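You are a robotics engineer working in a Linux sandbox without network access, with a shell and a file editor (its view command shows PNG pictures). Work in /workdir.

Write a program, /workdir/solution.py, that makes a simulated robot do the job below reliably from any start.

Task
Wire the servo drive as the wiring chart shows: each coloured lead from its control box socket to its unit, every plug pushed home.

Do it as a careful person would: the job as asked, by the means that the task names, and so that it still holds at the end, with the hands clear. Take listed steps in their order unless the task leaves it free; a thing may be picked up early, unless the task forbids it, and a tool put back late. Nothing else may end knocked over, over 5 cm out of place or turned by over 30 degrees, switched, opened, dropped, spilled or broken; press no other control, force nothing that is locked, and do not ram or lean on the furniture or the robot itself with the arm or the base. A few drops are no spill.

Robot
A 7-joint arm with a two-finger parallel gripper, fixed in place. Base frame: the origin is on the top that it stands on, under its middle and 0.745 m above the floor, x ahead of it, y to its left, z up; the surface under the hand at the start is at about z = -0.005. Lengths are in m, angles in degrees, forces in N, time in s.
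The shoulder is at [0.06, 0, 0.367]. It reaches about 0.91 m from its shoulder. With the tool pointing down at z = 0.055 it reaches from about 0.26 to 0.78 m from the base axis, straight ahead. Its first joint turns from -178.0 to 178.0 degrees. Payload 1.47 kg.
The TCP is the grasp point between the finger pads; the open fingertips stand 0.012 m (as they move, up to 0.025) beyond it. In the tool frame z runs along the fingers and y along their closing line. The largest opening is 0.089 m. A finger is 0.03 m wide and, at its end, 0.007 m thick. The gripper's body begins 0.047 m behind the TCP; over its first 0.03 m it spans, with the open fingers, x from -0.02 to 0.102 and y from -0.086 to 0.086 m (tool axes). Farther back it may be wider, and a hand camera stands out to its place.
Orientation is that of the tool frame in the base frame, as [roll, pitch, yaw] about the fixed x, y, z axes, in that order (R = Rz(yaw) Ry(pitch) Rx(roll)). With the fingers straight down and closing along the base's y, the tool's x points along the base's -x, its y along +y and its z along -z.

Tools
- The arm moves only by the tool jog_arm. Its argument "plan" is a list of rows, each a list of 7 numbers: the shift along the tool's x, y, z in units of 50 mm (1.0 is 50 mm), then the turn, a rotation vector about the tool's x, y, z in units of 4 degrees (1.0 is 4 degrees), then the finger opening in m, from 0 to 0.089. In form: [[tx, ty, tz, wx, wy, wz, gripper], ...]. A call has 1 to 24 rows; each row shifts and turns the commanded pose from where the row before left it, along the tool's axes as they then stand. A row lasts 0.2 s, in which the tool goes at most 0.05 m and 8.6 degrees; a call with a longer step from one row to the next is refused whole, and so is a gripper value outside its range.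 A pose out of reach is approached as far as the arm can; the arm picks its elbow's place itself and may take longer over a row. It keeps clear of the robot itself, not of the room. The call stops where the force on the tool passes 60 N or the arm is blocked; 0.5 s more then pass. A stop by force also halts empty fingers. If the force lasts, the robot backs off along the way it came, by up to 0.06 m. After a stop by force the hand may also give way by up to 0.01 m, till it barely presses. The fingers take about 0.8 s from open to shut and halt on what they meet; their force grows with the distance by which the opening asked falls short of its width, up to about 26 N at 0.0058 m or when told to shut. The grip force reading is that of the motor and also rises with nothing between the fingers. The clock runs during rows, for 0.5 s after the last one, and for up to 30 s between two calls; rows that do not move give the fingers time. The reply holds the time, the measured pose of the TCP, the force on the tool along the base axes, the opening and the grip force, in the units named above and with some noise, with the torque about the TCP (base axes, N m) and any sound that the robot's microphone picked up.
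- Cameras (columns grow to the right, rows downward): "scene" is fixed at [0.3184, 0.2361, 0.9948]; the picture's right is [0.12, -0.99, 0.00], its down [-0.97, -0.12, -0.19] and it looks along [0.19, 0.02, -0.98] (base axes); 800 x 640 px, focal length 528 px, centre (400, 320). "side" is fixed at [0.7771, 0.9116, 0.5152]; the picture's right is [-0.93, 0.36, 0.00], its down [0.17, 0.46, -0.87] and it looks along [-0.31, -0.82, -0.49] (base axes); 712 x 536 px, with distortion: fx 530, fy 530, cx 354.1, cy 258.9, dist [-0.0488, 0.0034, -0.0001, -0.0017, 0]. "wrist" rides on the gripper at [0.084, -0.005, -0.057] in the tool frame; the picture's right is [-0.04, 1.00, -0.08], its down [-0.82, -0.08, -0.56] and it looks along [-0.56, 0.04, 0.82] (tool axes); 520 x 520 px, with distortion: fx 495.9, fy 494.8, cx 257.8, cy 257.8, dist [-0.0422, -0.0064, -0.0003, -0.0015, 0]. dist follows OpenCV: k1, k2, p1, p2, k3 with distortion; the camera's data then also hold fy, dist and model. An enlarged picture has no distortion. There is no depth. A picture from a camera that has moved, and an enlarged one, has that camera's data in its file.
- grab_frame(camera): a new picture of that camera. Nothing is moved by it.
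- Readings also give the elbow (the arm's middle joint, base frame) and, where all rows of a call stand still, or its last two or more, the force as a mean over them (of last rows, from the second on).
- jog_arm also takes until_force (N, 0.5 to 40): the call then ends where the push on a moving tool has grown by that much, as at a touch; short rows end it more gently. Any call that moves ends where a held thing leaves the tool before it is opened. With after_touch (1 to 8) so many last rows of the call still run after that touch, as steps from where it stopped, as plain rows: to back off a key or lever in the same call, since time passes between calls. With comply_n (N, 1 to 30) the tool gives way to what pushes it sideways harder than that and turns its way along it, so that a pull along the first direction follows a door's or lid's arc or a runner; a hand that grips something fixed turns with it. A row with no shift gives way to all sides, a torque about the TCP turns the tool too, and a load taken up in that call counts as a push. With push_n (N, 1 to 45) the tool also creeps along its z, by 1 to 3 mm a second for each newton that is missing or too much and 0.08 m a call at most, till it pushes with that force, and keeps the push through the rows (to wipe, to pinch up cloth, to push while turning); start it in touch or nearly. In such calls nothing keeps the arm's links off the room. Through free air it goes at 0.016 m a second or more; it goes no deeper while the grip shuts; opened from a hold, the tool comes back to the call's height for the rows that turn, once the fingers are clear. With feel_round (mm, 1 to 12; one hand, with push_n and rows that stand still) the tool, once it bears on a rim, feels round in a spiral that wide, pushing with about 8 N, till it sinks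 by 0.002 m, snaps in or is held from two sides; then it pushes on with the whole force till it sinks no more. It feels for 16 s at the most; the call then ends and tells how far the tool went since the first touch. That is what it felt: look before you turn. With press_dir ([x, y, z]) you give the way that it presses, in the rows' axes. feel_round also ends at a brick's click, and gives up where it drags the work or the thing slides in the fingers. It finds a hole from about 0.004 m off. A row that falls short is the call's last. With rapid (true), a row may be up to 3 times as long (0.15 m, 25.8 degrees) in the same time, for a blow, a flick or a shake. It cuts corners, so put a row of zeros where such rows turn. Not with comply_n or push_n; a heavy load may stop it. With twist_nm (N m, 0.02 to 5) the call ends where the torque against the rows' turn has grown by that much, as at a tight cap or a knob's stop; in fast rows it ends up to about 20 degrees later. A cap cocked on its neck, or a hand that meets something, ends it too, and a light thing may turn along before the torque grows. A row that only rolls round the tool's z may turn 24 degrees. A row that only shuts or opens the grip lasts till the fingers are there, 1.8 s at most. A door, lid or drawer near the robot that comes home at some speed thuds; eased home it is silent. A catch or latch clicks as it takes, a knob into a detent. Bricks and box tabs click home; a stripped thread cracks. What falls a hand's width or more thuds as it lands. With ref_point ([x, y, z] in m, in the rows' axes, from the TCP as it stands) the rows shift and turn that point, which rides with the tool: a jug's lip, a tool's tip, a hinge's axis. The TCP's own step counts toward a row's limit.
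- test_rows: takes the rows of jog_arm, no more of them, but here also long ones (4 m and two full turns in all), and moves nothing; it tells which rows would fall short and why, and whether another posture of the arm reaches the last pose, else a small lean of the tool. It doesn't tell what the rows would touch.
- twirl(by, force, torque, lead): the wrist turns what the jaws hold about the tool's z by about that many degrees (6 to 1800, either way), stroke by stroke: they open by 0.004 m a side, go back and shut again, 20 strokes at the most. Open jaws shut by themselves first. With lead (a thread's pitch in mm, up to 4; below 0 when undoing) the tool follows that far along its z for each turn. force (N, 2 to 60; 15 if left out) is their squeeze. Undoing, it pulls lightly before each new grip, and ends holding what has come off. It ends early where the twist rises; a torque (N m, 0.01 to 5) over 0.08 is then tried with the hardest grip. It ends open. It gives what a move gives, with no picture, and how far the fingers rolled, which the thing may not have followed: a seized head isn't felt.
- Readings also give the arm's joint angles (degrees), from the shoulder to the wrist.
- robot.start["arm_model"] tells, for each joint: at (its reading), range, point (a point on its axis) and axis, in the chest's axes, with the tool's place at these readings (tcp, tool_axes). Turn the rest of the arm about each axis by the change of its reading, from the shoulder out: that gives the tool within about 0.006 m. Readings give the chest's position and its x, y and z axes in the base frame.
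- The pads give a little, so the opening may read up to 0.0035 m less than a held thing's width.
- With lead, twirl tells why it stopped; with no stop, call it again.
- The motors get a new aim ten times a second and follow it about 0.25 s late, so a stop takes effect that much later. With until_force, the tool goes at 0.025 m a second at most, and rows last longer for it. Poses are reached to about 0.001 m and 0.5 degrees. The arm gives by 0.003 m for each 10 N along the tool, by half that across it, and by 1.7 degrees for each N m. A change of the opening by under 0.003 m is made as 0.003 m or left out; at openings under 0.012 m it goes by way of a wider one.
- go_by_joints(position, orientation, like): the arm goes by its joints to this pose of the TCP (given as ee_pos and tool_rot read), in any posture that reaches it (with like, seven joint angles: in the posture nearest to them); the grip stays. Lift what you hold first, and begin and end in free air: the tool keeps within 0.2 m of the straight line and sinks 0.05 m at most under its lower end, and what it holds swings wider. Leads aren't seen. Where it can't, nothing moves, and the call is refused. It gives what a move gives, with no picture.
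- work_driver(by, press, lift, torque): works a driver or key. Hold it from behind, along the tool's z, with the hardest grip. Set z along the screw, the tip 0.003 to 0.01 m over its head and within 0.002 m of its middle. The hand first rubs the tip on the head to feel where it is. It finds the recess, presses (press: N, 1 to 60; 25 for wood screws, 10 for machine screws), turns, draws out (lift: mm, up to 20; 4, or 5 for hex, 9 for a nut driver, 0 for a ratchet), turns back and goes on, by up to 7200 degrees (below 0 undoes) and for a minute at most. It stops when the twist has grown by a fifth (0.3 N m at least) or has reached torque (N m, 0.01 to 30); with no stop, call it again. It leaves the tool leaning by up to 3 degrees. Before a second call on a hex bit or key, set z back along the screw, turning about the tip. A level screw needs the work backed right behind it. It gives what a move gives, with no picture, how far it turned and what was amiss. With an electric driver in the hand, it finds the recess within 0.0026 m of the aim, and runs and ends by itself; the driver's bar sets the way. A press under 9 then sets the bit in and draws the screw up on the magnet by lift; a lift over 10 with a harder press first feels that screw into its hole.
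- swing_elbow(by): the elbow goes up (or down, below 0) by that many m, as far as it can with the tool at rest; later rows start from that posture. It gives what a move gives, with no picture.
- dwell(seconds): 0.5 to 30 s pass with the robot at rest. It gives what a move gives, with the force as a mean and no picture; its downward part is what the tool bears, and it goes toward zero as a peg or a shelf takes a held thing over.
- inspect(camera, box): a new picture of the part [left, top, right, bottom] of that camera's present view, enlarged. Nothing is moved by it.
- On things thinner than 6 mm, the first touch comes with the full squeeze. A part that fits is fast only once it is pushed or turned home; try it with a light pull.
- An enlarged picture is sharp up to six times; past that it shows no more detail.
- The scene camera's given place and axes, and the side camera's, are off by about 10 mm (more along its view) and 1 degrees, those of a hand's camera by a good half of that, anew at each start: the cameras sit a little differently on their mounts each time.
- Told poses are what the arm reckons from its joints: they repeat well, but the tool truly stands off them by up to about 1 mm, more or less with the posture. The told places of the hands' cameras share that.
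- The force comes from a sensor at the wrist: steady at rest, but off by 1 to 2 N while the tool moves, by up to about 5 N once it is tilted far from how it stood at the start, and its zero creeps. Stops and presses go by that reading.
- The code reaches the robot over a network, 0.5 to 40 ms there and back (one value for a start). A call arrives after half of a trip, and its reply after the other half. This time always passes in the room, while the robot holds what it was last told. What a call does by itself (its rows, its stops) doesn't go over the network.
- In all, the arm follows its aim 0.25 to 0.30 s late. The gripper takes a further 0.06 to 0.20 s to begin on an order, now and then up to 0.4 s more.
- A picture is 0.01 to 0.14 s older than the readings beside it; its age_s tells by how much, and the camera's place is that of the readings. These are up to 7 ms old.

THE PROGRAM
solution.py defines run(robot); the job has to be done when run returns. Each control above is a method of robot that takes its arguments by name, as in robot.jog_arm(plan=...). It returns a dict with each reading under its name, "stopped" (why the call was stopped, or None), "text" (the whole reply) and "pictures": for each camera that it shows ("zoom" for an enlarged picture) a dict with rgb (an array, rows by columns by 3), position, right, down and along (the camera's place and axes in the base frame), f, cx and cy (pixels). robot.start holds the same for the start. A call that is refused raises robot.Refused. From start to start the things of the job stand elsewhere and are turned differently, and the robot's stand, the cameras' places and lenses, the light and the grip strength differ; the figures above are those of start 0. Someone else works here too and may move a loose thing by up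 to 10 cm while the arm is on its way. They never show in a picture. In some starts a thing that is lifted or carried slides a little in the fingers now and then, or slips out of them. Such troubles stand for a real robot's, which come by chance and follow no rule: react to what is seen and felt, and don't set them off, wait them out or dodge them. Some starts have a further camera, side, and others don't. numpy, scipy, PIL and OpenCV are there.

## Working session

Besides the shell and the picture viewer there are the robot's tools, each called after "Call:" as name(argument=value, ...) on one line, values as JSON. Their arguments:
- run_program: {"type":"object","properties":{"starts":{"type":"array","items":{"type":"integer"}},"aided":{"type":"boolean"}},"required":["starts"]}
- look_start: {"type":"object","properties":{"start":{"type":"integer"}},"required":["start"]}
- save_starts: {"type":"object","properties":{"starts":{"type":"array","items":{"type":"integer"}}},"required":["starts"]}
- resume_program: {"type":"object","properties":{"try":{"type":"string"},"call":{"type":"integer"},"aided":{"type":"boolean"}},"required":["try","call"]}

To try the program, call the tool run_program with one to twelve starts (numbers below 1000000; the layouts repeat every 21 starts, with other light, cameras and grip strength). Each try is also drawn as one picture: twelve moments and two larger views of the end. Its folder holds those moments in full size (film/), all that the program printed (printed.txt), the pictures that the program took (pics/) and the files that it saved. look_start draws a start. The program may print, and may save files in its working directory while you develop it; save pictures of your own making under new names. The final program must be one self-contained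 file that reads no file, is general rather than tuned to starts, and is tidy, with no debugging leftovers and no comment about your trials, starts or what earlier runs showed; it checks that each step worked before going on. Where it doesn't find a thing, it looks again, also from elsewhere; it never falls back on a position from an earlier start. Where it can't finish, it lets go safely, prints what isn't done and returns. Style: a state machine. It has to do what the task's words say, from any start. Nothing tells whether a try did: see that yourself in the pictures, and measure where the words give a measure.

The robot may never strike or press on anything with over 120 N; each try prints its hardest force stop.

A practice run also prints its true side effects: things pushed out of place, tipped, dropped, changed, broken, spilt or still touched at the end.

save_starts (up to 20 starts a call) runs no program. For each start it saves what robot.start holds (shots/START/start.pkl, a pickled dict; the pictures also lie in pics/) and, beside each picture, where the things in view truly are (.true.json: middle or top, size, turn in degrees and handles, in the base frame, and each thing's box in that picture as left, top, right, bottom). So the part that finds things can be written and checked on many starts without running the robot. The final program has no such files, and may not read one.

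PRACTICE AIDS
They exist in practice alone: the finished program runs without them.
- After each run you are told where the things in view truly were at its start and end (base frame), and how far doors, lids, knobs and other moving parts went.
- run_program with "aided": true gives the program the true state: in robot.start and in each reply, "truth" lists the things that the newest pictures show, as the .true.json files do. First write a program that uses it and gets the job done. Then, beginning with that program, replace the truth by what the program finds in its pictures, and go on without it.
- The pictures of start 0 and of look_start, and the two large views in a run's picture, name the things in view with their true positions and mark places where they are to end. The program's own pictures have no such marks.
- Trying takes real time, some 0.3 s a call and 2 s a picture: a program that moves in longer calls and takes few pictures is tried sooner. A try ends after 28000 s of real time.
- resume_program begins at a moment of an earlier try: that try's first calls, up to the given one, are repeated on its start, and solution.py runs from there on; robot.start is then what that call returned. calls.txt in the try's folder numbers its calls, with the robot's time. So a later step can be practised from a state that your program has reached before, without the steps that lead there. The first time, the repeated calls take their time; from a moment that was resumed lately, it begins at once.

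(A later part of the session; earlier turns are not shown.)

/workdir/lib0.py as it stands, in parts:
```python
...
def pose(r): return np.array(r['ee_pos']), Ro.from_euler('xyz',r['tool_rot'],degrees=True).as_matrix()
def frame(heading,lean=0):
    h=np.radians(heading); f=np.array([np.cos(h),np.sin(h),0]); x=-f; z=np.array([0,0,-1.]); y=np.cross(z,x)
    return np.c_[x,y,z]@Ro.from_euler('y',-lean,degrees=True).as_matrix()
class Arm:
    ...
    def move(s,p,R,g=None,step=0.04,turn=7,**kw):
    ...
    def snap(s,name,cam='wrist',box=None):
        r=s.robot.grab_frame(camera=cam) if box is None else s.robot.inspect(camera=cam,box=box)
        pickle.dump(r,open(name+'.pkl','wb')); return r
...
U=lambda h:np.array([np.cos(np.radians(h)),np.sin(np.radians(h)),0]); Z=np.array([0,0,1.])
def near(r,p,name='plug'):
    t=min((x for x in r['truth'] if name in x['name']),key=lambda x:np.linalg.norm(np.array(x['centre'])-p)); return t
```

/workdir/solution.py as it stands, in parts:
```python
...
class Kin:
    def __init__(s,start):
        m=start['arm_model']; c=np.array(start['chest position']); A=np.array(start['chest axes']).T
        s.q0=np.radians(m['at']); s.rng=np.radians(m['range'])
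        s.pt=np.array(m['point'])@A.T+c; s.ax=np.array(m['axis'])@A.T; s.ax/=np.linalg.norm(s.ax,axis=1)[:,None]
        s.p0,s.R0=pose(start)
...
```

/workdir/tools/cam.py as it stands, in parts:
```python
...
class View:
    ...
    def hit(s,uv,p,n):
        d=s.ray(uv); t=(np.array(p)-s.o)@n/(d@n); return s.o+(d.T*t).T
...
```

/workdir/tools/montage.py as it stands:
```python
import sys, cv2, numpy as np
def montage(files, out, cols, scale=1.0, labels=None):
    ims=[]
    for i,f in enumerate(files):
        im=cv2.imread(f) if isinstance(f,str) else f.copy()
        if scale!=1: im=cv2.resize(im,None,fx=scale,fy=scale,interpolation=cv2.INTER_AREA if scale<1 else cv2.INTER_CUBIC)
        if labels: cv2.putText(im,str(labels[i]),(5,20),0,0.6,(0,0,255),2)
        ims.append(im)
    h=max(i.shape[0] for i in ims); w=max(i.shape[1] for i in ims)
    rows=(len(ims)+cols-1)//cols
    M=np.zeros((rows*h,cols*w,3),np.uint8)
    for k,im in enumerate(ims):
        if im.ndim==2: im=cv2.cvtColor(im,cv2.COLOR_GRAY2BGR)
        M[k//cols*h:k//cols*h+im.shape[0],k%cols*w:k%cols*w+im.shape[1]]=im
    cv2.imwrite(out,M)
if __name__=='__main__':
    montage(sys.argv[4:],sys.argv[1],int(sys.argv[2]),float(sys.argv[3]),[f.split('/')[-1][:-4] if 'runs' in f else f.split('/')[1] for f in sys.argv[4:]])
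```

Call:
resume_program(try="006_start0", call=20, aided=true)

```text
start 0: the program ran to its end; ended at 45 s after 22 calls; force stops 0; side effects: drive green lead b is still touched; picture: runs/007_start0/film.png
truly, at the start (base frame, m): red lead middle [0.375, 0.22, -0.001]; red plug middle [0.485, 0.28, 0.003], turned -87.0 degrees; red plug middle [0.461, 0.112, 0.003], turned -119.0 degrees; blue lead middle [0.517, 0.464, -0.003]; blue plug middle [0.638, 0.49, 0.003], turned -113.0 degrees; blue plug middle [0.571, 0.337, 0.003], turned -133.0 degrees; green lead middle [0.442, 0.286, -0.003]; green plug middle [0.561, 0.288, 0.003], turned -119.0 degrees; green plug middle [0.504, 0.183, 0.003], turned -119.0 degrees; yellow lead middle [0.331, 0.096, -0.003]; yellow plug middle [0.462, 0.047, 0.003], turned -135.0 degrees; yellow plug middle [0.335, 0.001, 0.003], turned -109.0 degrees; wiring chart middle [0.738, -0.015, 0.192], turned -135.0 degrees; pattern weight middle [0.387, -0.447, 0.017], turned -69.0 degrees
truly, at the end (base frame, m): red lead middle [0.375, 0.213, -0.002]; red plug middle [0.487, 0.277, 0.003], turned -77.0 degrees; red plug middle [0.461, 0.112, 0.003], turned -119.0 degrees; blue lead middle [0.517, 0.464, -0.003]; blue plug middle [0.638, 0.49, 0.003], turned -113.0 degrees; blue plug middle [0.571, 0.337, 0.003], turned -133.0 degrees; green lead middle [0.476, 0.22, 0.007]; green plug middle [0.565, 0.289, 0.003], turned -102.0 degrees; green plug middle [0.568, 0.094, 0.037], turned -129.0 degrees; yellow lead middle [0.331, 0.096, -0.003]; yellow plug middle [0.462, 0.047, 0.003], turned -135.0 degrees; yellow plug middle [0.335, 0.001, 0.003], turned -109.0 degrees; wiring chart middle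 [0.738, -0.015, 0.192], turned -135.0 degrees
 [0.01, -0.01, 0.01] g 0.0156 25.8 []
in 1 0.0109 31.4 [0.5531, 0.1046, 0.0562] [-179.9, 0.0, 141.3] F [-0.3, -0.1, -0.1] T [0.02, -0.04, 0.0] g 0.0156 25.7 []
in 2 0.0124 32.1 [0.5543, 0.1037, 0.0562] [-179.9, 0.0, 141.3] F [-0.2, 0.0, -0.5] T [0.01, -0.02, 0.0] g 0.0156 26.0 []
in 3 0.0134 32.9 [0.5556, 0.1036, 0.0569] [-180.0, -0.1, 141.3] F [-1.2, 1.3, 0.4] T [0.02, 0.0, 0.0] g 0.0156 26.3 []
in 4 0.0137 33.6 [0.5559, 0.1035, 0.057] [180.0, -0.2, 141.4] F [-2.1, 2.9, 0.9] T [0.07, 0.08, 0.02] g 0.0156 25.9 []
in 5 0.0145 34.4 [0.5567, 0.1033, 0.0571] [180.0, -0.3, 141.4] F [-3.6, 4.0, 1.4] T [0.06, 0.04, 0.01] g 0.0156 26.1 []
in 6 0.0170 35.2 [0.5589, 0.102, 0.0569] [179.9, 0.4, 141.7] F [-0.5, 3.2, 0.4] T [0.1, -0.02, 0.07] g 0.0156 25.6 []
in 7 0.0179 35.9 [0.5595, 0.1013, 0.0571] [179.9, 0.3, 141.7] F [-2.7, 3.4, 0.7] T [0.11, -0.04, 0.04] g 0.0156 25.9 []
in 8 0.0187 36.7 [0.5601, 0.1008, 0.0571] [-180.0, 0.1, 141.7] F [-4.2, 4.2, 1.9] T [0.13, 0.04, 0.03] g 0.0156 26.5 []
in 9 0.0190 37.5 [0.5603, 0.1006, 0.0571] [-180.0, 0.1, 141.7] F [-4.7, 4.4, 2.0] T [0.13, 0.04, 0.03] g 0.0156 25.7 []
in 10 0.0194 38.2 [0.5606, 0.1003, 0.0572] [-179.9, 0.0, 141.7] F [-6.2, 5.2, 3.0] T [0.12, 0.06, 0.02] g 0.0156 25.9 []
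in 11 0.0198 39.0 [0.561, 0.1001, 0.0572] [-179.9, 0.0, 141.8] F [-9.3, 6.2, 6.1] T [0.04, 0.1, -0.01] g 0.0156 25.7 []
in 12 0.0202 39.7 [0.5614, 0.1, 0.0572] [-179.9, -0.1, 141.8] F [-9.9, 7.2, 6.3] T [0.11, 0.09, 0.0] g 0.0156 25.4 []
in 13 0.0203 40.5 [0.5615, 0.1, 0.0573] [-179.8, -0.2, 141.8] F [-11.7, 7.0, 7.4] T [0.11, 0.16, -0.03] g 0.0156 25.7 []
in 14 0.0204 41.2 [0.5616, 0.0999, 0.0573] [-179.8, -0.4, 141.8] F [-13.6, 8.0, 8.5] T [0.1, 0.21, -0.06] g 0.0156 25.8 []
in 15 0.0235 42.0 [0.5639, 0.0978, 0.0576] [-179.8, -0.4, 141.8] F [-12.6, 7.4, 7.6] T [0.14, 0.22, -0.05] g 0.0156 26.1 ['heard: snap']
in 16 0.0240 42.8 [0.5643, 0.0976, 0.0577] [-179.8, -0.5, 141.8] F [-14.0, 8.1, 8.4] T [0.13, 0.26, -0.09] g 0.0156 26.2 []
in 17 0.0241 43.5 [0.5644, 0.0975, 0.0577] [-179.7, -0.7, 141.8] F [-15.9, 8.6, 9.4] T [0.21, 0.33, -0.12] g 0.0156 26.4 []
in 18 0.0241 44.3 [0.5644, 0.0975, 0.0578] [-179.6, -0.8, 141.9] F [-18.1, 9.7, 10.4] T [0.18, 0.33, -0.13] g 0.0156 25.7 []
in 19 0.0241 45.1 [0.5645, 0.0977, 0.0576] [-179.5, -0.9, 141.9] F [-20.0, 10.5, 11.5] T [0.18, 0.37, -0.15] g 0.0156 25.5 []
{'name': 'green plug', 'centre': [0.568, 0.094, 0.037], 'size': [0.016, 0.016, 0.049], 'yaw': -129.0, 'tilt': 92, 'foot_top_z': [0.028, 0.046]}
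```

```bash
cd /workdir && cat lib0.py > solution.py; cat >> solution.py <<'E'
def run(robot):
    a=Arm(robot);a.g=0
    hd=-38.5
    f=U(hd);R=frame(hd);l=U(hd+90)
    p=pose(a.r)[0]
    def rep(tag):
        d=pose(a.r)[0]-p;F=np.array(a.r['contact_force'])
        skip=('t:','ee_pos','tool_rot','contact_force','torque:','grip_width','gripper_force','joint','elbow','chest')
        print(tag,a.r['t'],(np.array([d@f,d@l,d[2]])*1000).round(1),np.array([F@f,F@l,F[2]]).round(1),a.r['tool_rot'],[x for x in a.r['text'].split('\n') if not x.startswith(skip)])
    a.move(p+0.03*f+0.002*l,R,step=0.002,until_force=3);rep('touch')
    a.r=robot.jog_arm(plan=[[0,0,0,0,0,0,0]]*3,push_n=24,feel_round=4,press_dir=[-1,0,0]);rep('feel')
    r=a.snap('f');print(near(r,p))
    a.r=robot.jog_arm(plan=[[0,0,0,0,0,0,0]]*3);rep('still')
    a.r=robot.jog_arm(plan=[[0,0,0,0,0,0,0]]*10,push_n=28,press_dir=[-1,0,0]);rep('push')
    a.r=robot.jog_arm(plan=[[0,0,0,0,0,0,0]]*6,comply_n=1);rep('comply')
    for i in range(6):
        a.r=robot.jog_arm(plan=[[0.03,0,0,0,0,0,0]]);rep('pull')
    r=a.snap('f');print(near(r,p))
    a.snap('t','side',[240,220,340,300])
E
```

```text
(no output)
```

Call:
resume_program(try="006_start0", call=20, aided=true)

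```text
start 0: the program ran to its end; ended at 50 s after 14 calls; force stops 0; side effects: drive green lead b is still touched; picture: runs/008_start0/film.png
truly, at the start (base frame, m): red lead middle [0.375, 0.22, -0.001]; red plug middle [0.485, 0.28, 0.003], turned -87.0 degrees; red plug middle [0.461, 0.112, 0.003], turned -119.0 degrees; blue lead middle [0.517, 0.464, -0.003]; blue plug middle [0.638, 0.49, 0.003], turned -113.0 degrees; blue plug middle [0.571, 0.337, 0.003], turned -133.0 degrees; green lead middle [0.442, 0.286, -0.003]; green plug middle [0.561, 0.288, 0.003], turned -119.0 degrees; green plug middle [0.504, 0.183, 0.003], turned -119.0 degrees; yellow lead middle [0.331, 0.096, -0.003]; yellow plug middle [0.462, 0.047, 0.003], turned -135.0 degrees; yellow plug middle [0.335, 0.001, 0.003], turned -109.0 degrees; wiring chart middle [0.738, -0.015, 0.192], turned -135.0 degrees; pattern weight middle [0.387, -0.447, 0.017], turned -69.0 degrees
truly, at the end (base frame, m): red lead middle [0.375, 0.208, -0.002]; red plug middle [0.488, 0.275, 0.003], turned -73.0 degrees; red plug middle [0.461, 0.112, 0.003], turned -115.0 degrees; blue lead middle [0.517, 0.464, -0.003]; blue plug middle [0.638, 0.49, 0.003], turned -113.0 degrees; blue plug middle [0.571, 0.337, 0.003], turned -133.0 degrees; green lead middle [0.475, 0.219, 0.009]; green plug middle [0.565, 0.289, 0.003], turned -103.0 degrees; green plug middle [0.568, 0.094, 0.038], turned -129.0 degrees; yellow lead middle [0.331, 0.096, -0.003]; yellow plug middle [0.462, 0.047, 0.003], turned -135.0 degrees; yellow plug middle [0.335, 0.001, 0.003], turned -109.0 degrees; wiring chart middle [0.738, -0.015, 0.192], turned -135.0 degrees
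touch 32.1 [12.5  0.6 -0.3] [-0.3  0.2 -0.2] [-180.0, 0.0, 141.3] ["stopped in row 9: the force on the tool changed by as much as was asked; the commanded pose now lies on the row's line, as far along as the tool got"]
feel 40.1 [24.6  1.9  4. ] [-0.9  0.2 -0.5] [-178.1, -2.3, 141.6] ['mean force: [-6.74, 4.23, 0.76]', 'the tool went since the first touch: [0.0103, -0.0062, 0.0039]', 'heard: snap', 'stopped in row 3: it sank and bears again, or is held from two sides; the commanded pose is now the measured one']
{'name': 'green plug', 'centre': [0.568, 0.094, 0.038], 'size': [0.016, 0.016, 0.049], 'yaw': -129.0, 'tilt': 88, 'foot_top_z': [0.029, 0.047]}
still 41.3 [24.6  1.9  4. ] [-0.7 -0.1  0.1] [-178.1, -2.3, 141.6] ['mean force: [-0.53, 0.42, 0.06]']
push 43.9 [24.6  2.   3.9] [-26.5 -10.2  14.8] [-177.8, -2.3, 141.7] ['mean force: [-23.95, 7.83, 12.9]']
comply 45.6 [24.6  2.   3.7] [-27.  -10.1  14.4] [-177.6, -2.2, 141.9] ['mean force: [-27.72, 8.87, 15.09]']
pull 46.4 [24.6  2.2  3.8] [-23.7  -7.3  13.2] [-177.5, -2.2, 141.7] []
pull 47.2 [24.6  2.2  3.7] [-20.8  -6.8  11.8] [-177.5, -2.2, 141.7] []
pull 47.9 [24.6  2.2  3.7] [-18.6  -6.1  10.7] [-177.5, -2.2, 141.7] []
pull 48.7 [24.7  2.2  3.7] [-16.6  -6.2  11. ] [-177.5, -2.2, 141.7] []
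pull 49.5 [24.6  2.2  3.7] [-13.8  -4.7   9.2] [-177.5, -2.2, 141.6] []
pull 50.2 [24.6  2.2  3.7] [-11.5  -3.7   6.4] [-177.6, -2.2, 141.6] []
{'name': 'green plug', 'centre': [0.568, 0.094, 0.038], 'size': [0.016, 0.016, 0.049], 'yaw': -129.0, 'tilt': 88, 'foot_top_z': [0.029, 0.047]}
```

```bash
cd /workdir && d=$(ls -d runs/* | tail -1); head -5 $d/printed.txt
```

```text
touch 32.1 [12.5  0.6 -0.3] [-0.3  0.2 -0.2] [-180.0, 0.0, 141.3] ["stopped in row 9: the force on the tool changed by as much as was asked; the commanded pose now lies on the row's line, as far along as the tool got"]
feel 40.1 [24.6  1.9  4. ] [-0.9  0.2 -0.5] [-178.1, -2.3, 141.6] ['mean force: [-6.74, 4.23, 0.76]', 'the tool went since the first touch: [0.0103, -0.0062, 0.0039]', 'heard: snap', 'stopped in row 3: it sank and bears again, or is held from two sides; the commanded pose is now the measured one']
{'name': 'green plug', 'centre': [0.568, 0.094, 0.038], 'size': [0.016, 0.016, 0.049], 'yaw': -129.0, 'tilt': 88, 'foot_top_z': [0.029, 0.047]}
still 41.3 [24.6  1.9  4. ] [-0.7 -0.1  0.1] [-178.1, -2.3, 141.6] ['mean force: [-0.53, 0.42, 0.06]']
push 43.9 [24.6  2.   3.9] [-26.5 -10.2  14.8] [-177.8, -2.3, 141.7] ['mean force: [-23.95, 7.83, 12.9]']
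```

```bash
cd /workdir && cat > /tmp/row.py <<'E'
import sys,pickle,time; sys.path.insert(0,'tools')
from cam import *
from montage import montage
def plane(v,o,u,w,xr,yr,res):
    X,Y=np.meshgrid(np.arange(*xr,res),np.arange(*yr,res))
    P=o+X[...,None]*u+Y[...,None]*w
    c=(P-v.o)@v.A.T; m=(c[...,:2]/c[...,2:]*v.K[0,0]+v.K[:2,2]).astype(np.float32)
    return cv2.remap(v.rgb,m[...,0],m[...,1],cv2.INTER_LINEAR,borderMode=cv2.BORDER_REPLICATE)
def find(v):
    res=0.003;c=v.hit((400,320),[0,0,0.083],np.array([0,0,1.]))
    im=plane(v,c,np.array([1,0,0]),np.array([0,1,0]),(-.6,.6),(-.6,.6),res)
    g=np.log(im.astype(np.float32).mean(2)+10)
    k=np.arange(-31,32)*res;X,Y=np.meshgrid(k,k);best=[]
    for hd in range(0,360,3):
        h=np.radians(hd);d=X*np.cos(h)+Y*np.sin(h);u=X*np.sin(h)-Y*np.cos(h)
        inside=(abs(u)<0.086)&(abs(d)<0.033)
        dark=(abs(u+0.026)<0.031)&(abs(d+0.007)<0.014)|(abs(d-0.024)<0.006)&(abs((u%0.042)-0.021)<0.013)
        w=inside/inside.sum();t=(~dark-(~dark)[inside].mean())*inside;t/=np.sqrt((t**2*w).sum())
        F=lambda a,b:cv2.filter2D(a,-1,b.astype(np.float32))
        m=F(g,w);s=F(g,t*w)/np.sqrt(np.maximum(F(g*g,w)-m*m,0)+0.02)
        y,x=np.unravel_index(s.argmax(),s.shape);best.append((s[y,x],hd,c[0]-.6+x*res,c[1]-.6+y*res))
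    best.sort(reverse=True);b=best[0]
    second=next(x for x in best if abs((x[1]-b[1]+180)%360-180)>40)
    return b,second[0]
out={}
for i in range(40):
    d=pickle.load(open(f'shots/{i}/start.pkl','rb'));v=View(d['pictures']['scene'])
    (s,hd,x,y),s2=find(v)
    h=np.radians(hd);f=np.array([np.cos(h),np.sin(h)]);u=np.array([f[1],-f[0]]);o=np.array([x,y])-0.035*f
    base=np.array([0.06,0])-o
    T=json.load(open(f'shots/{i}/pics/000_scene.true.json'))['things']
    P=np.array([t['centre'][:2] for t in T if 'plug' in t['name']]);r=np.linalg.norm(P-[0.06,0],axis=1)
    S=[o+k*u-0.02*f-[0.06,0] for k in (-.28,.28)]
    print(i,'%.2f %.2f'%(s,s2),hd,'base',np.round([base@u,base@f],2),'sock r',np.round(np.linalg.norm(S,axis=1),2),'az-hd',[round((np.degrees(np.arctan2(k[1],k[0]))-hd+180)%360-180) for k in S],'plug r %.2f %.2f'%(r.min(),r.max()),'u %.2f %.2f'%(((P-o)@u).min(),((P-o)@u).max()),'d %.2f %.2f'%(((P-o)@f).min(),((P-o)@f).max()),[np.round([(t['centre'][:2]-o)@u,(t['centre'][:2]-o)@f,(t['yaw']+90-hd+180)%360-180],2) for t in T if 'chart' in t['name']])
    out[i]=(s,hd,o)
pickle.dump(out,open('/tmp/rows.pkl','wb'))
E
time python3 /tmp/row.py
```

```text
0 0.89 0.54 321 base [ 0.41 -0.36] sock r [0.77 0.37] az-hd [64, 21] plug r 0.28 0.76 u -0.33 0.24 d -0.22 -0.08 [array([-0.  ,  0.17, -6.  ])]
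1 0.89 0.56 357 base [-0.44 -0.32] sock r [0.34 0.78] az-hd [-27, -67] plug r 0.30 0.79 u -0.29 0.31 d -0.12 -0.02 []
2 0.88 0.56 354 base [-0.42 -0.32] sock r [0.33 0.76] az-hd [-25, -67] plug r 0.31 0.72 u -0.33 0.29 d -0.17 -0.02 []
3 0.80 0.55 357 base [-0.41 -0.35] sock r [0.35 0.76] az-hd [-21, -64] plug r 0.30 0.68 u -0.26 0.25 d -0.14 -0.04 [array([-0.01,  0.2 ,  2.  ])]
4 0.86 0.57 318 base [ 0.35 -0.34] sock r [0.7  0.33] az-hd [63, 11] plug r 0.25 0.63 u -0.25 0.29 d -0.21 -0.05 []
5 0.83 0.54 6 base [-0.45 -0.34] sock r [0.36 0.8 ] az-hd [-29, -67] plug r 0.27 0.73 u -0.30 0.23 d -0.11 -0.06 []
6 0.89 0.54 42 base [-0.43 -0.3 ] sock r [0.32 0.77] az-hd [-29, -69] plug r 0.34 0.74 u -0.21 0.28 d -0.16 -0.04 [array([-0.07,  0.18,  3.  ])]
7 0.83 0.50 0 base [-0.41 -0.38] sock r [0.39 0.78] az-hd [-20, -62] plug r 0.29 0.69 u -0.26 0.26 d -0.19 -0.08 [array([ 0.03,  0.16, -1.  ])]
8 0.87 0.54 309 base [ 0.43 -0.36] sock r [0.78 0.37] az-hd [65, 23] plug r 0.40 0.76 u -0.30 0.35 d -0.14 0.06 []
9 0.65 0.53 351 base [-0.42 -0.26] sock r [0.28 0.74] az-hd [-30, -71] plug r 0.22 0.70 u -0.31 0.26 d -0.15 -0.04 [array([-0.03,  0.2 ,  2.  ])]
10 0.76 0.54 87 base [-0.4  -0.33] sock r [0.33 0.75] az-hd [-21, -65] plug r 0.16 0.79 u -0.28 0.37 d -0.25 0.02 [array([0.05, 0.18, 1.  ])]
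11 0.81 0.60 312 base [ 0.41 -0.39] sock r [0.79 0.39] az-hd [62, 20] plug r 0.30 0.75 u -0.30 0.23 d -0.18 -0.07 [array([ 0.02,  0.17, -3.  ])]
12 0.82 0.56 270 base [ 0.41 -0.44] sock r [0.81 0.44] az-hd [59, 18] plug r 0.35 0.76 u -0.26 0.41 d -0.19 -0.06 []
13 0.83 0.57 357 base [-0.38 -0.37] sock r [0.36 0.74] az-hd [-15, -62] plug r 0.23 0.60 u -0.28 0.19 d -0.17 -0.10 []
14 0.86 0.59 357 base [ 0.44 -0.34] sock r [0.79 0.36] az-hd [66, 27] plug r 0.31 0.72 u -0.26 0.23 d -0.20 -0.05 [array([-0.05,  0.2 ,  1.  ])]
15 0.85 0.52 354 base [-0.44 -0.34] sock r [0.35 0.79] az-hd [-26, -66] plug r 0.27 0.75 u -0.27 0.26 d -0.15 -0.01 [array([-0.06,  0.17, -8.  ])]
16 0.85 0.54 84 base [-0.36 -0.37] sock r [0.36 0.73] az-hd [-13, -61] plug r 0.30 0.78 u -0.26 0.38 d -0.14 -0.06 []
17 0.88 0.56 3 base [-0.45 -0.32] sock r [0.35 0.79] az-hd [-29, -67] plug r 0.33 0.76 u -0.17 0.29 d -0.21 -0.03 []
18 0.84 0.54 0 base [-0.37 -0.33] sock r [0.33 0.72] az-hd [-16, -64] plug r 0.25 0.63 u -0.37 0.23 d -0.16 -0.00 []
19 0.83 0.64 6 base [-0.47 -0.3 ] sock r [0.34 0.8 ] az-hd [-34, -69] plug r 0.25 0.70 u -0.35 0.22 d -0.17 -0.04 [array([-0.03,  0.18, -1.  ])]
20 0.83 0.57 93 base [-0.44 -0.36] sock r [0.38 0.8 ] az-hd [-25, -65] plug r 0.32 0.71 u -0.28 0.22 d -0.16 -0.05 [array([-0.14,  0.14,  5.  ])]
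21 0.83 0.54 321 base [ 0.43 -0.36] sock r [0.78 0.37] az-hd [64, 23] plug r 0.28 0.76 u -0.32 0.25 d -0.22 -0.08 [array([ 0.01,  0.18, -6.  ])]
22 0.85 0.53 357 base [-0.45 -0.3 ] sock r [0.33 0.78] az-hd [-31, -69] plug r 0.30 0.79 u -0.30 0.31 d -0.10 -0.00 []
23 0.89 0.54 354 base [-0.44 -0.32] sock r [0.34 0.78] az-hd [-27, -67] plug r 0.31 0.72 u -0.35 0.27 d -0.18 -0.03 [array([-0.04,  0.21,  1.  ])]
24 0.84 0.58 357 base [-0.41 -0.37] sock r [0.37 0.77] az-hd [-20, -63] plug r 0.30 0.68 u -0.26 0.25 d -0.16 -0.06 []
25 0.87 0.56 318 base [ 0.33 -0.35] sock r [0.69 0.33] az-hd [62, 9] plug r 0.25 0.63 u -0.27 0.28 d -0.21 -0.05 []
26 0.83 0.53 3 base [-0.43 -0.37] sock r [0.38 0.8 ] az-hd [-24, -64] plug r 0.28 0.73 u -0.29 0.24 d -0.14 -0.07 []
27 0.88 0.53 42 base [-0.47 -0.29] sock r [0.33 0.8 ] az-hd [-36, -70] plug r 0.34 0.74 u -0.25 0.24 d -0.15 -0.03 [array([-0.11,  0.19,  3.  ])]
28 0.87 0.57 3 base [-0.41 -0.33] sock r [0.33 0.75] az-hd [-23, -66] plug r 0.29 0.70 u -0.24 0.27 d -0.17 -0.05 []
29 0.88 0.56 309 base [ 0.4  -0.36] sock r [0.76 0.36] az-hd [63, 19] plug r 0.40 0.76 u -0.33 0.20 d -0.14 -0.01 [array([-0.06,  0.18,  1.  ])]
30 0.87 0.54 351 base [-0.41 -0.29] sock r [0.3  0.74] az-hd [-26, -69] plug r 0.22 0.70 u -0.31 0.27 d -0.18 -0.07 []
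31 0.84 0.53 87 base [-0.43 -0.33] sock r [0.34 0.77] az-hd [-25, -66] plug r 0.16 0.79 u -0.31 0.34 d -0.25 0.03 [array([0.02, 0.18, 1.  ])]
32 0.88 0.56 312 base [ 0.43 -0.37] sock r [0.79 0.37] az-hd [64, 23] plug r 0.30 0.75 u -0.29 0.24 d -0.16 -0.05 []
33 0.88 0.55 270 base [ 0.42 -0.43] sock r [0.81 0.43] az-hd [60, 19] plug r 0.35 0.76 u -0.26 0.41 d -0.18 -0.04 []
34 0.84 0.67 357 base [-0.39 -0.38] sock r [0.38 0.76] az-hd [-17, -61] plug r 0.23 0.60 u -0.29 0.17 d -0.19 -0.12 [array([0.03, 0.17, 5.  ])]
35 0.90 0.55 357 base [ 0.45 -0.34] sock r [0.8  0.36] az-hd [67, 28] plug r 0.31 0.71 u -0.25 0.24 d -0.20 -0.05 []
36 0.92 0.56 354 base [-0.46 -0.34] sock r [0.37 0.81] az-hd [-29, -66] plug r 0.27 0.75 u -0.29 0.24 d -0.15 -0.02 [array([-0.09,  0.16, -8.  ])]
37 0.92 0.52 84 base [-0.38 -0.39] sock r [0.39 0.76] az-hd [-15, -60] plug r 0.30 0.78 u -0.28 0.36 d -0.16 -0.09 []
38 0.83 0.58 3 base [-0.5  -0.31] sock r [0.36 0.83] az-hd [-37, -70] plug r 0.33 0.76 u -0.21 0.24 d -0.19 -0.01 []
39 0.86 0.55 357 base [-0.35 -0.4 ] sock r [0.38 0.74] az-hd [-11, -59] plug r 0.25 0.63 u -0.37 0.24 d -0.19 -0.05 [array([0.08, 0.19, 1.  ])]
real	1m47.004s
user	1m46.597s
sys	0m0.231s
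```

```bash
mkdir -p /workdir/src && cd /workdir && cat > src/a_base.py <<'E'
"""Wires the servo drive as its chart shows.

A state machine (class Job) finds the row of units, measures the sockets, reads the chart and then takes one plug
after the other to its socket. Lengths are in m, angles in degrees, forces in N.
"""
from dataclasses import dataclass, field, replace
from itertools import product

import cv2
import numpy as np
from scipy import ndimage, sparse
from scipy.optimize import least_squares, linear_sum_assignment
from scipy.sparse.csgraph import dijkstra
from scipy.spatial.transform import Rotation

UP = np.array([0.0, 0.0, 1.0])
COLOURS = ("red", "yellow", "green", "blue")

# The hand.
WIDE = 0.089                # full opening
TIP = 0.0245                # nearly shut fingertips beyond the TCP
LEAN = 10.0                 # the hand leans back from a plug's pin, which keeps its body off the units

# Rough shapes of the things; places and exact sizes are measured.
SOCKET_HEIGHT = 0.042
SOCKET_RADIUS = 0.0047
SOCKET_PITCH = 0.042
BOX_HEIGHT = 0.088
UNIT_DEPTH = 0.07


class Trouble(Exception):
    """A step did not work."""


# ---------------------------------------------------------------------------------------------------- geometry

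def toward(heading):
    return np.array([np.cos(np.radians(heading)), np.sin(np.radians(heading)), 0.0])


def heading_of(vector):
    return float(np.degrees(np.arctan2(vector[1], vector[0])))


def wrap(angle):
    return (angle + 180.0) % 360.0 - 180.0


def norm(vector):
    return np.linalg.norm(vector, axis=-1)


def corners(low, high):
    return np.array(list(product(*zip(low, high))))


@dataclass(frozen=True)
class Frame:
    """Level axes at a place: to the right, ahead along the heading, and up."""
    origin: np.ndarray
    heading: float

    @property
    def axes(self):
        return np.array([toward(self.heading - 90), toward(self.heading), UP])

    def world(self, local):
        return self.origin + np.asarray(local, float) @ self.axes

    def local(self, world):
        return (np.asarray(world, float) - self.origin) @ self.axes.T


@dataclass(frozen=True)
class Pose:
    """A pose of the TCP. The camera looks along the heading, which is not wrapped, so that it tells the wrist's turn.
    With lean the fingers point ahead, with roll to the left."""
    at: np.ndarray
    heading: float
    lean: float = 0.0
    roll: float = 0.0

    @property
    def axes(self):
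        turn = Rotation.from_euler("ZXY", [self.heading, self.roll, -self.lean], degrees=True)
        return turn.as_matrix() * [-1, 1, -1]

    @staticmethod
    def of(reading, near_heading):
        axes = Rotation.from_euler("xyz", reading["tool_rot"], degrees=True).as_matrix()
        heading, roll, pitch = Rotation.from_matrix(axes * [-1, 1, -1]).as_euler("ZXY", degrees=True)
        return Pose(np.array(reading["ee_pos"], float), near_heading + wrap(heading - near_heading), -pitch, roll)

    def world(self, local):
        return self.at + np.asarray(local, float) @ self.axes.T

    def local(self, world):
        return (np.asarray(world, float) - self.at) @ self.axes

    def shifted(self, shift):
        return replace(self, at=self.at + shift)

    def placing(self, local, world):
        """The pose of the same attitude that has a point of the tool at a place."""
        return self.shifted(world - self.world(local))

    def blend(self, other, share):
        return Pose(*(a + share * (b - a) for a, b in zip(vars(self).values(), vars(other).values())))


class View:
    """A picture with its camera. The error is a shift and a turn of the camera, in its own axes."""

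    def __init__(self, picture, error=np.zeros(6)):
        told = np.array([picture["right"], picture["down"], picture["along"]], float)
        self.picture = picture
        self.rgb = np.ascontiguousarray(picture["rgb"], np.uint8)
        self.eye = np.array(picture["position"], float) + error[:3] @ told
        self.axes = Rotation.from_rotvec(error[3:]).as_matrix() @ told
        self.focal = np.array([picture["f"], picture.get("fy", picture["f"])], float)
        self.centre = np.array([picture["cx"], picture["cy"]], float) - 0.5
        self.dist = np.array(picture.get("dist", np.zeros(5)), float)

    def project(self, points):
        seen = (np.asarray(points, float) - self.eye) @ self.axes.T
        x, y = np.moveaxis(seen[..., :2] / np.maximum(seen[..., 2:], 0.01), -1, 0)
        k1, k2, p1, p2, k3 = self.dist
        rr = np.minimum(x * x + y * y, 1.0)
        radial = 1 + rr * (k1 + rr * (k2 + rr * k3)) + 2 * (p1 * y + p2 * x)
        return np.stack([x * radial + p2 * rr, y * radial + p1 * rr], -1) * self.focal + self.centre

    def shows(self, points, border=2):
        pixels = self.project(points)
        return np.all((pixels >= border) & (pixels < np.array(self.rgb.shape[1::-1]) - 1 - border), -1)

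    def sample(self, points, image=None):
        """The picture, or an image of its size, at a two-dimensional array of places."""
        pixels = self.project(points).astype(np.float32)
        image = self.rgb if image is None else image
        return cv2.remap(image, pixels, None, cv2.INTER_LINEAR, borderMode=cv2.BORDER_REPLICATE)

    def covered(self, solids):
        """The mask of the pixels that convex solids, each given by its corners, cover."""
        mask = np.zeros(self.rgb.shape[:2], np.uint8)
        for solid in solids:
            if ((solid - self.eye) @ self.axes[2]).max() > 0.02:
                cv2.fillConvexPoly(mask, cv2.convexHull(self.project(solid).round().astype(np.int32)), 1)
        return mask > 0


def grid(origin, across, down, width, height, step):
    """Places on a plane round the origin, as the rows and columns of an image."""
    columns = np.arange(-round(width / step / 2), round(width / step / 2) + 1) * step
    rows = np.arange(-round(height / step / 2), round(height / step / 2) + 1) * step
    return origin + columns[None, :, None] * across + rows[:, None, None] * down


def peak(score):
    return np.unravel_index(np.argmax(score), score.shape)


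def correlate(image, kernel):
    return cv2.filter2D(image.astype(np.float32), -1, kernel.astype(np.float32), borderType=cv2.BORDER_REPLICATE)


E
cat > src/b_arm.py <<'E'
# ----------------------------------------------------------------------------------------------------- the arm

class Arm:
    """Moves the tool through poses and keeps track of the commanded one."""

    def __init__(self, robot):
        self.robot = robot
        self.reading = start = robot.start
        model = start["arm_model"]
        joints = np.array(model["point"], float)
        self.shoulder = np.array(start["chest position"], float) + joints[1]
        self.stretch = norm(joints[3] - joints[1]) + norm(joints[5] - joints[3])
        wrist = (joints[5] - model["tcp"]) @ Pose.of(start, 0.0).axes
        self.wrist_back, self.wrist_aside = -wrist[2], norm(wrist[:2])
        self.home_azimuth = heading_of(np.array(start["ee_pos"]) - self.shoulder)
        self.aim = Pose.of(start, 180 + self.home_azimuth - start["joint angles"][6])
        self.opening = WIDE
        self.camera_error = np.zeros(6)
        self.first_pose = self.aim
        self.sounds = ""

    @property
    def pose(self):
        return Pose.of(self.reading, self.aim.heading)

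    @property
    def force(self):
        return np.array(self.reading.get("mean force", self.reading["contact_force"]), float)

    @property
    def width(self):
        return self.reading["grip_width"]

    def azimuth(self, place):
        return heading_of(place - self.shoulder)

    def wrist_turn(self, pose):
        """The last joint's angle at this pose with the elbow up."""
        return 180 + self.azimuth(pose.world([0, 0, -self.wrist_back])) - pose.heading

    def reaches(self, pose, spare=0.012):
        flange = pose.local(self.shoulder) + [0, 0, self.wrist_back]
        distance = np.hypot(norm(flange[:2]) - self.wrist_aside, flange[2])
        return distance < self.stretch - spare and abs(self.wrist_turn(pose)) < 192

    def looking_at(self, target, distance, attitude):
        """The pose of that attitude which has the target in the middle of the hand camera's picture."""
        view = View(self.robot.start["pictures"]["wrist"], self.camera_error)
        return attitude.placing(self.first_pose.local(view.eye + distance * view.axes[2]), target)

    def look(self):
        return View(self.robot.grab_frame(camera="wrist")["pictures"]["wrist"], self.camera_error)

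    def steps(self, poses, step, turn):
        """Poses along the way and the rows that lead to them."""
        way, rows, last = [], [], self.aim
        for pose in poses:
            angle = norm([pose.heading - last.heading, pose.lean - last.lean, pose.roll - last.roll])
            count = int(max(1, np.ceil(norm(pose.at - last.at) / step), np.ceil(angle / turn)))
            way += [last.blend(pose, (i + 1) / count) for i in range(count)]
            last = pose
        for before, after in zip([self.aim] + way, way):
            spin = Rotation.from_matrix(before.axes.T @ after.axes).as_rotvec(degrees=True)
            rows.append([*(before.local(after.at) / 0.05).tolist(), *(spin / 4).tolist(), self.opening])
        return way, rows

    def can_follow(self, poses):
        for coarse in (1, 2, 4, 8):
            rows = self.steps(poses, 0.1 * coarse, 20 * coarse)[1]
            if len(rows) <= 24:
                return "would fall short" not in self.robot.test_rows(plan=rows)
        return False

    def jog(self, rows, **options):
        self.reading = self.robot.jog_arm(plan=rows, **options)
        self.sounds += str(self.reading.get("heard", ""))

    def move(self, *poses, step=0.04, turn=6.0, settle=0, **options):
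        """Goes through the poses; False where the arm was stopped or fell short."""
        way, rows = self.steps(poses + poses[-1:] * settle, step, turn)
        for first in range(0, len(rows), 24):
            self.jog(rows[first:first + 24], **options)
            self.aim = way[first:first + 24][-1]
            if self.reading["stopped"] or "out of reach" in self.reading["text"]:
                self.aim = self.pose
                return False
        return True

    def go(self, *poses, **options):
        if not self.move(*poses, **options):
            raise Trouble(f"the arm did not get there ({self.reading['stopped'] or 'out of reach'})")

    def grip(self, opening):
        self.opening = float(opening)
        self.move(self.aim, settle=2)


E
cat > src/c_row.py <<'E'
# --------------------------------------------------------------------------------------- the units and sockets

def find_control_box(view, middle, size, step, headings):
    """Matches the top of the control box, with its display and keys. Gives the score and the frame of the row:
    on the table, at the middle of the box's front, heading into the box."""
    places = grid(middle, toward(0), toward(90), size, size, step)
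    image = np.log(view.sample(places).mean(2) + 10.0)
    shown = view.shows(places)
    patch = grid(np.zeros(3), toward(0), toward(90), 0.19, 0.19, step)
    best = (-1.0, None)
    for heading in headings:
        right, ahead, _ = np.moveaxis(Frame(np.zeros(3), heading).local(patch), -1, 0)
        top = (abs(right) < 0.086) & (abs(ahead) < 0.033)
        display = (abs(right + 0.026) < 0.031) & (abs(ahead + 0.007) < 0.014)
        keys = (abs(ahead - 0.024) < 0.006) & (abs(right % 0.042 - 0.021) < 0.013)
        light = ~(display | keys)
        weight = top / top.sum()
        pattern = (light - light[top].mean()) / light[top].std() * weight
        variance = np.maximum(correlate(image ** 2, weight) - correlate(image, weight) ** 2, 0)
        score = correlate(image, pattern) / np.sqrt(variance + 0.02) * shown
        if score.max() > best[0]:
            front = places[peak(score)] - UNIT_DEPTH / 2 * toward(heading) - BOX_HEIGHT * UP
            best = (float(score.max()), Frame(front, float(heading)))
    return best


def hole_scores(view, places, step):
    """How well each place of a front face is ringed, all round, by the edge of a dark hole."""
    image = cv2.GaussianBlur(np.log(view.sample(places).mean(2) + 12.0).astype(np.float32), (0, 0), 0.0003 / step)
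    down, across = np.gradient(image, step * 1000)
    best = np.zeros_like(image)
    for radius in np.array([0.92, 1.0, 1.08]) * SOCKET_RADIUS / step:
        edges = []
        for angle in np.arange(0, 360, 11.25):
            x, y, _ = toward(angle)
            shift = np.array([[1, 0, -x * radius], [0, 1, -y * radius]])
            edges.append(cv2.warpAffine((x * across + y * down).astype(np.float32), shift, image.shape[::-1]))
        best = np.maximum(best, np.mean(edges, 0) - 0.8 * np.std(edges, 0))
    return best * view.shows(places, 14)


def find_holes(view, row, middle, width, height, count):
    """The places of the best few holes on a part of the front faces, from left to right."""
    step = 0.0004
    places = grid(middle, row.axes[0], -UP, width, height, step)
    score = hole_scores(view, places, step)
    found = []
    while len(found) < count and score.max() > 0.015:
        r, c = peak(score)
        near = np.s_[max(r - 3, 0):r + 4, max(c - 3, 0):c + 4]
        weight = np.maximum(score[near] - 0.5 * score[r, c], 0)
        found.append((places[near] * weight[..., None]).sum((0, 1)) / weight.sum())
        score[:, max(c - 70, 0):c + 70] = 0
    return sorted(found, key=lambda place: row.local(place)[0])


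def adjust(sightings, row, sockets, camera_error):
    """Fits the line of sockets and the hand camera's error to sightings (socket, picture, pixel).
    Gives the row, the sockets, the error and each sighting's miss in pixels."""
    numbers = sorted(sockets)

    def model(x):
        frame = Frame(row.world([0, x[6], x[7]]), row.heading + np.degrees(x[8]))
        offsets = x[9:].reshape(-1, 3)
        return frame, {n: frame.world(offset + SOCKET_HEIGHT * UP) for n, offset in zip(numbers, offsets)}

    def misses(x):
        places = model(x)[1]
        return np.array([View(picture, x[:6]).project(places[n]) - pixel for n, picture, pixel in sightings])

    def residuals(x):
        off_line = x[9:].reshape(-1, 3)[:, 1:].ravel()
        return np.r_[misses(x).ravel() / 0.7, x[:3] / 0.006, x[3:6] / 0.012, off_line / 0.0005]

    start = np.r_[camera_error, 0, 0, 0, np.ravel([[row.local(sockets[n])[0], 0, 0] for n in numbers])]
    x = least_squares(residuals, start, loss="soft_l1", f_scale=2.0, x_scale=0.001).x
    return *model(x), x[:6], norm(misses(x))


E
cat > src/dev.py <<'E'


# ---- development only
import pickle, time
np.set_printoptions(precision=4, suppress=True, linewidth=200)
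class Spy:
    def __init__(s, robot):
        s._r = robot; s.start = robot.start; s.Refused = robot.Refused; s.n = 0; s.log = []; s.f = open('trace.txt', 'w')
    def note(s, *a):
        print(*a, file=s.f, flush=True)
    def __getattr__(s, name):
        def call(**kw):
            r = getattr(s._r, name)(**kw); s.n += 1
            skip = ('t:', 'ee_pos', 'tool_rot', 'contact_force', 'torque:', 'grip_width', 'gripper_force', 'joint', 'elbow', 'chest', 'taken')
            extra = [l[:150] for l in r['text'].split('\n') if not l.startswith(skip)]
            opts = {k: (len(v) if k == 'plan' else v) for k, v in kw.items() if k != 'press_dir'}
            s.note(' ', s.n, name, opts, *([r['t'], r['ee_pos'], r['tool_rot'], 'F', r['contact_force'], 'g', r['grip_width'], 'q', [round(q) for q in r['joint angles']]] if 'ee_pos' in r else []), extra)
            s.log.append(dict(n=s.n, name=name, kw=kw, reply={k: v for k, v in r.items() if k != 'pictures'}, pics={c: {k: v for k, v in p.items() if k != 'rgb'} for c, p in r['pictures'].items()}))
            if r['pictures'] and 'truth' in r: s.truth = r['truth']
            return r
        return call
    def close(s):
        pickle.dump(s.log, open('log.pkl', 'wb'))
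E
cat > /tmp/main.py <<'E'
def run(robot):
    robot=Spy(robot)
    try: survey(robot)
    finally: robot.close()
def survey(robot):
    t0=time.time()
    arm=Arm(robot)
    v=View(robot.start['pictures']['scene'])
    mid=v.eye+v.axes[2]*(0.083-v.eye[2])/v.axes[2][2]
    s,row=find_control_box(v,mid,1.2,0.004,range(0,360,4))
    az=arm.azimuth(row.origin); row=Frame(row.origin,az+(row.heading-az)%360)
    robot.note('scene',s,row)
    l=row.local(arm.aim.at)
    if l[1]>-0.03: arm.go(arm.aim.shifted((-0.03-l[1])*row.axes[1]))
    hub=row.world([0,-0.15,0.3])
    arm.go(Pose(hub,arm.azimuth(hub)+180-np.clip(arm.wrist_turn(arm.aim),-165,165)))
    def view_pose(target,dist,yaw,lean,roll):
        for extra in sorted(range(-50,51,5),key=abs):
            p=arm.looking_at(target,dist,Pose(target,row.heading+yaw,lean,roll+extra))
            if abs(p.roll)<=50 and arm.reaches(p,0.025) and min(norm((p.world([0,0,z])-arm.shoulder)[:2]) for z in (0,-.25))>0.27 and abs(arm.wrist_turn(p))<175: return p
        robot.note('no pose',target,yaw,lean,roll)
    def see(*a):
        p=view_pose(*a)
        if p is None: return None
        arm.go(p,settle=2); return arm.look()
    top=row.world([0,.035,BOX_HEIGHT])
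    v=see(top,0.33,0,0,0)
    s,row=find_control_box(v,top,0.36,0.0015,row.heading+np.arange(-6,6.1,1))
    robot.note('wrist',s,row)
    sockets={};sight=[]
    def add(v,nums,holes):
        for n,h in zip(nums,holes):
            sockets.setdefault(n,h); sight.append((n,v.picture,v.project(h)))
    for yaw,lean,roll in [(0,25,0),(30,15,-30),(30,10,30),(-25,15,30),(-25,10,-30)]:
        c=row.world([0,0,SOCKET_HEIGHT]);v=see(c,0.24,yaw,lean,roll)
        if v is None: continue
        h=find_holes(v,row,c,0.165,0.04 if not sockets else 0.03,4)
        robot.note(row.local(h).round(4).tolist())
        if len(h)==4: add(v,range(4),h)
        row,sockets,arm.camera_error,miss=adjust(sight,row,sockets,arm.camera_error)
    robot.note('cal',arm.camera_error,miss.round(1))
    for side,nums in ((-1,(4,5)),(1,(6,7))):
        near=np.sign(row.local(arm.shoulder)[0])
        for yaw,lean in ((-near*25,22),(-near*15,5)) if side==near else ((0,25),(near*25,25)):
            c=row.world([side*.225,0,SOCKET_HEIGHT]);v=see(c,0.24,yaw,lean,0)
            if v is None: continue
            h=find_holes(v,row,c,0.19,0.016,2)
            robot.note(row.local(h).round(4).tolist())
            if len(h)==2: add(v,nums,h)
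    row,sockets,arm.camera_error,miss=adjust(sight,row,sockets,arm.camera_error)
    robot.note('cal',arm.camera_error,miss.round(1),row,row.local(list(sockets.values())))
    out=dict(row=(row.origin,row.heading),sockets=sockets,err=arm.camera_error,sight=[(n,{k:x for k,x in p.items() if k!='rgb'},px) for n,p,px in sight],views=[])
    def keep(tag,v):
        if v: out['views'].append((tag,v.picture,robot.truth))
    arm.go(Pose(hub,row.heading))
    keep('chart',see(row.world([0,0.16,0.28]),0.5,0,52,0))
    for u in (-.28,0,.28):
        keep('table',see(row.world([u,-0.15,0]),0.46,0,-8,0))
    plugs={tuple(t['centre']):t for _,_,T in out['views'] for t in T if 'plug' in t['name']}
    for t in list(plugs.values()):
        c=np.array(t['centre']);hd=row.heading+wrap(t['yaw']+90-row.heading)
        p=view_pose(c,0.2,hd-row.heading,0,0)
        if p and row.local(p.at)[1]<-0.04 and abs(hd-row.heading)<50:
            arm.go(p,settle=2);keep('plug',arm.look())
    pickle.dump(out,open('survey.pkl','wb'))
    print('miss',miss.max().round(1),'err',arm.camera_error*1000,'h',row.origin[2]+SOCKET_HEIGHT-np.median([t['foot_top_z'][0] for t in plugs.values()]),'time',round(time.time()-t0))
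E
cat src/a_base.py src/b_arm.py src/c_row.py src/dev.py /tmp/main.py > solution.py
```

```text
(no output)
```

Call:
run_program(starts=[0,1], aided=true)

```text
start 0: the program crashed; ended at 28 s after 12 calls; force stops 1, the hardest at 106 N; side effects: none; picture: runs/009_start0/film.png
truly, at the start (base frame, m): red lead middle [0.375, 0.22, -0.001]; red plug middle [0.485, 0.28, 0.003], turned -87.0 degrees; red plug middle [0.461, 0.112, 0.003], turned -119.0 degrees; blue lead middle [0.517, 0.464, -0.003]; blue plug middle [0.638, 0.49, 0.003], turned -113.0 degrees; blue plug middle [0.571, 0.337, 0.003], turned -133.0 degrees; green lead middle [0.442, 0.286, -0.003]; green plug middle [0.561, 0.288, 0.003], turned -119.0 degrees; green plug middle [0.504, 0.183, 0.003], turned -119.0 degrees; yellow lead middle [0.331, 0.096, -0.003]; yellow plug middle [0.462, 0.047, 0.003], turned -135.0 degrees; yellow plug middle [0.335, 0.001, 0.003], turned -109.0 degrees; wiring chart middle [0.738, -0.015, 0.192], turned -135.0 degrees; pattern weight middle [0.387, -0.447, 0.017], turned -69.0 degrees
truly, at the end (base frame, m): red lead middle [0.375, 0.22, -0.001]; red plug middle [0.485, 0.28, 0.003], turned -87.0 degrees; red plug middle [0.461, 0.112, 0.003], turned -119.0 degrees; blue lead middle [0.517, 0.464, -0.003]; blue plug middle [0.638, 0.49, 0.003], turned -113.0 degrees; blue plug middle [0.571, 0.337, 0.003], turned -133.0 degrees; green lead middle [0.442, 0.286, -0.003]; green plug middle [0.561, 0.288, 0.003], turned -119.0 degrees; green plug middle [0.504, 0.183, 0.003], turned -119.0 degrees; yellow lead middle [0.331, 0.096, -0.003]; yellow plug middle [0.462, 0.047, 0.003], turned -135.0 degrees; yellow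 plug middle [0.335, 0.001, 0.003], turned -109.0 degrees; wiring chart middle [0.738, -0.015, 0.192], turned -135.0 degrees; binding reel middle [1.05, 0.302, 0.007], turned -136.0 degrees
Traceback (most recent call last):
  File "solution.py", line 368, in run
    try: survey(robot)
         ~~~~~~^^^^^^^
  File "solution.py", line 421, in survey
    keep('chart',see(row.world([0,0.16,0.28]),0.5,0,52,0))
                 ~~~^^^^^^^^^^^^^^^^^^^^^^^^^^^^^^^^^^^^^
  File "solution.py", line 390, in see
    arm.go(p,settle=2); return arm.look()
    ~~~~~~^^^^^^^^^^^^
  File "solution.py", line 257, in go
    raise Trouble(f"the arm did not get there ({self.reading['stopped'] or 'out of reach'})")
<run_path>.Trouble: the arm did not get there (stopped in row 11: the force on the tool passed its limit at 106 N (the readings are from after the stop); the commanded pose is now the measured one)

start 1: the program crashed; ended at 28 s after 17 calls; force stops 0; side effects: none; picture: runs/009_start1/film.png
truly, at the start (base frame, m): red lead middle [0.221, -0.541, -0.002]; red plug middle [0.324, -0.445, 0.004], turned -64.0 degrees; red plug middle [0.318, -0.588, 0.004], turned -72.0 degrees; blue lead middle [0.237, -0.255, -0.002]; blue plug middle [0.308, -0.164, 0.004], turned -53.0 degrees; blue plug middle [0.35, -0.245, 0.004], turned -61.0 degrees; green lead middle [0.192, -0.436, -0.002]; green plug middle [0.251, -0.352, 0.004], turned -52.0 degrees; green plug middle [0.282, -0.375, 0.004], turned -34.0 degrees; yellow lead middle [0.195, -0.67, -0.002]; yellow plug middle [0.297, -0.684, 0.004], turned -135.0 degrees; yellow plug middle [0.271, -0.765, 0.004], turned -117.0 degrees
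truly, at the end (base frame, m): red lead middle [0.221, -0.541, -0.002]; red plug middle [0.324, -0.445, 0.004], turned -64.0 degrees; red plug middle [0.318, -0.588, 0.004], turned -72.0 degrees; blue lead middle [0.237, -0.255, -0.002]; blue plug middle [0.308, -0.164, 0.004], turned -53.0 degrees; blue plug middle [0.35, -0.245, 0.004], turned -61.0 degrees; green lead middle [0.192, -0.436, -0.002]; green plug middle [0.251, -0.352, 0.004], turned -52.0 degrees; green plug middle [0.282, -0.375, 0.004], turned -34.0 degrees; yellow lead middle [0.195, -0.67, -0.002]; yellow plug middle [0.297, -0.684, 0.004], turned -135.0 degrees; yellow plug middle [0.271, -0.765, 0.004], turned -117.0 degrees; wiring chart middle [0.539, -0.578, 0.21], turned -89.0 degrees
Traceback (most recent call last):
  File "solution.py", line 368, in run
    try: survey(robot)
         ~~~~~~^^^^^^^
  File "solution.py", line 413, in survey
    robot.note(row.local(h).round(4).tolist())
               ~~~~~~~~~^^^
  File "solution.py", line 72, in local
    return (np.asarray(world, float) - self.origin) @ self.axes.T
            ~~~~~~~~~~~~~~~~~~~~~~~~~^~~~~~~~~~~~~
ValueError: operands could not be broadcast together with shapes (0,) (3,)
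```

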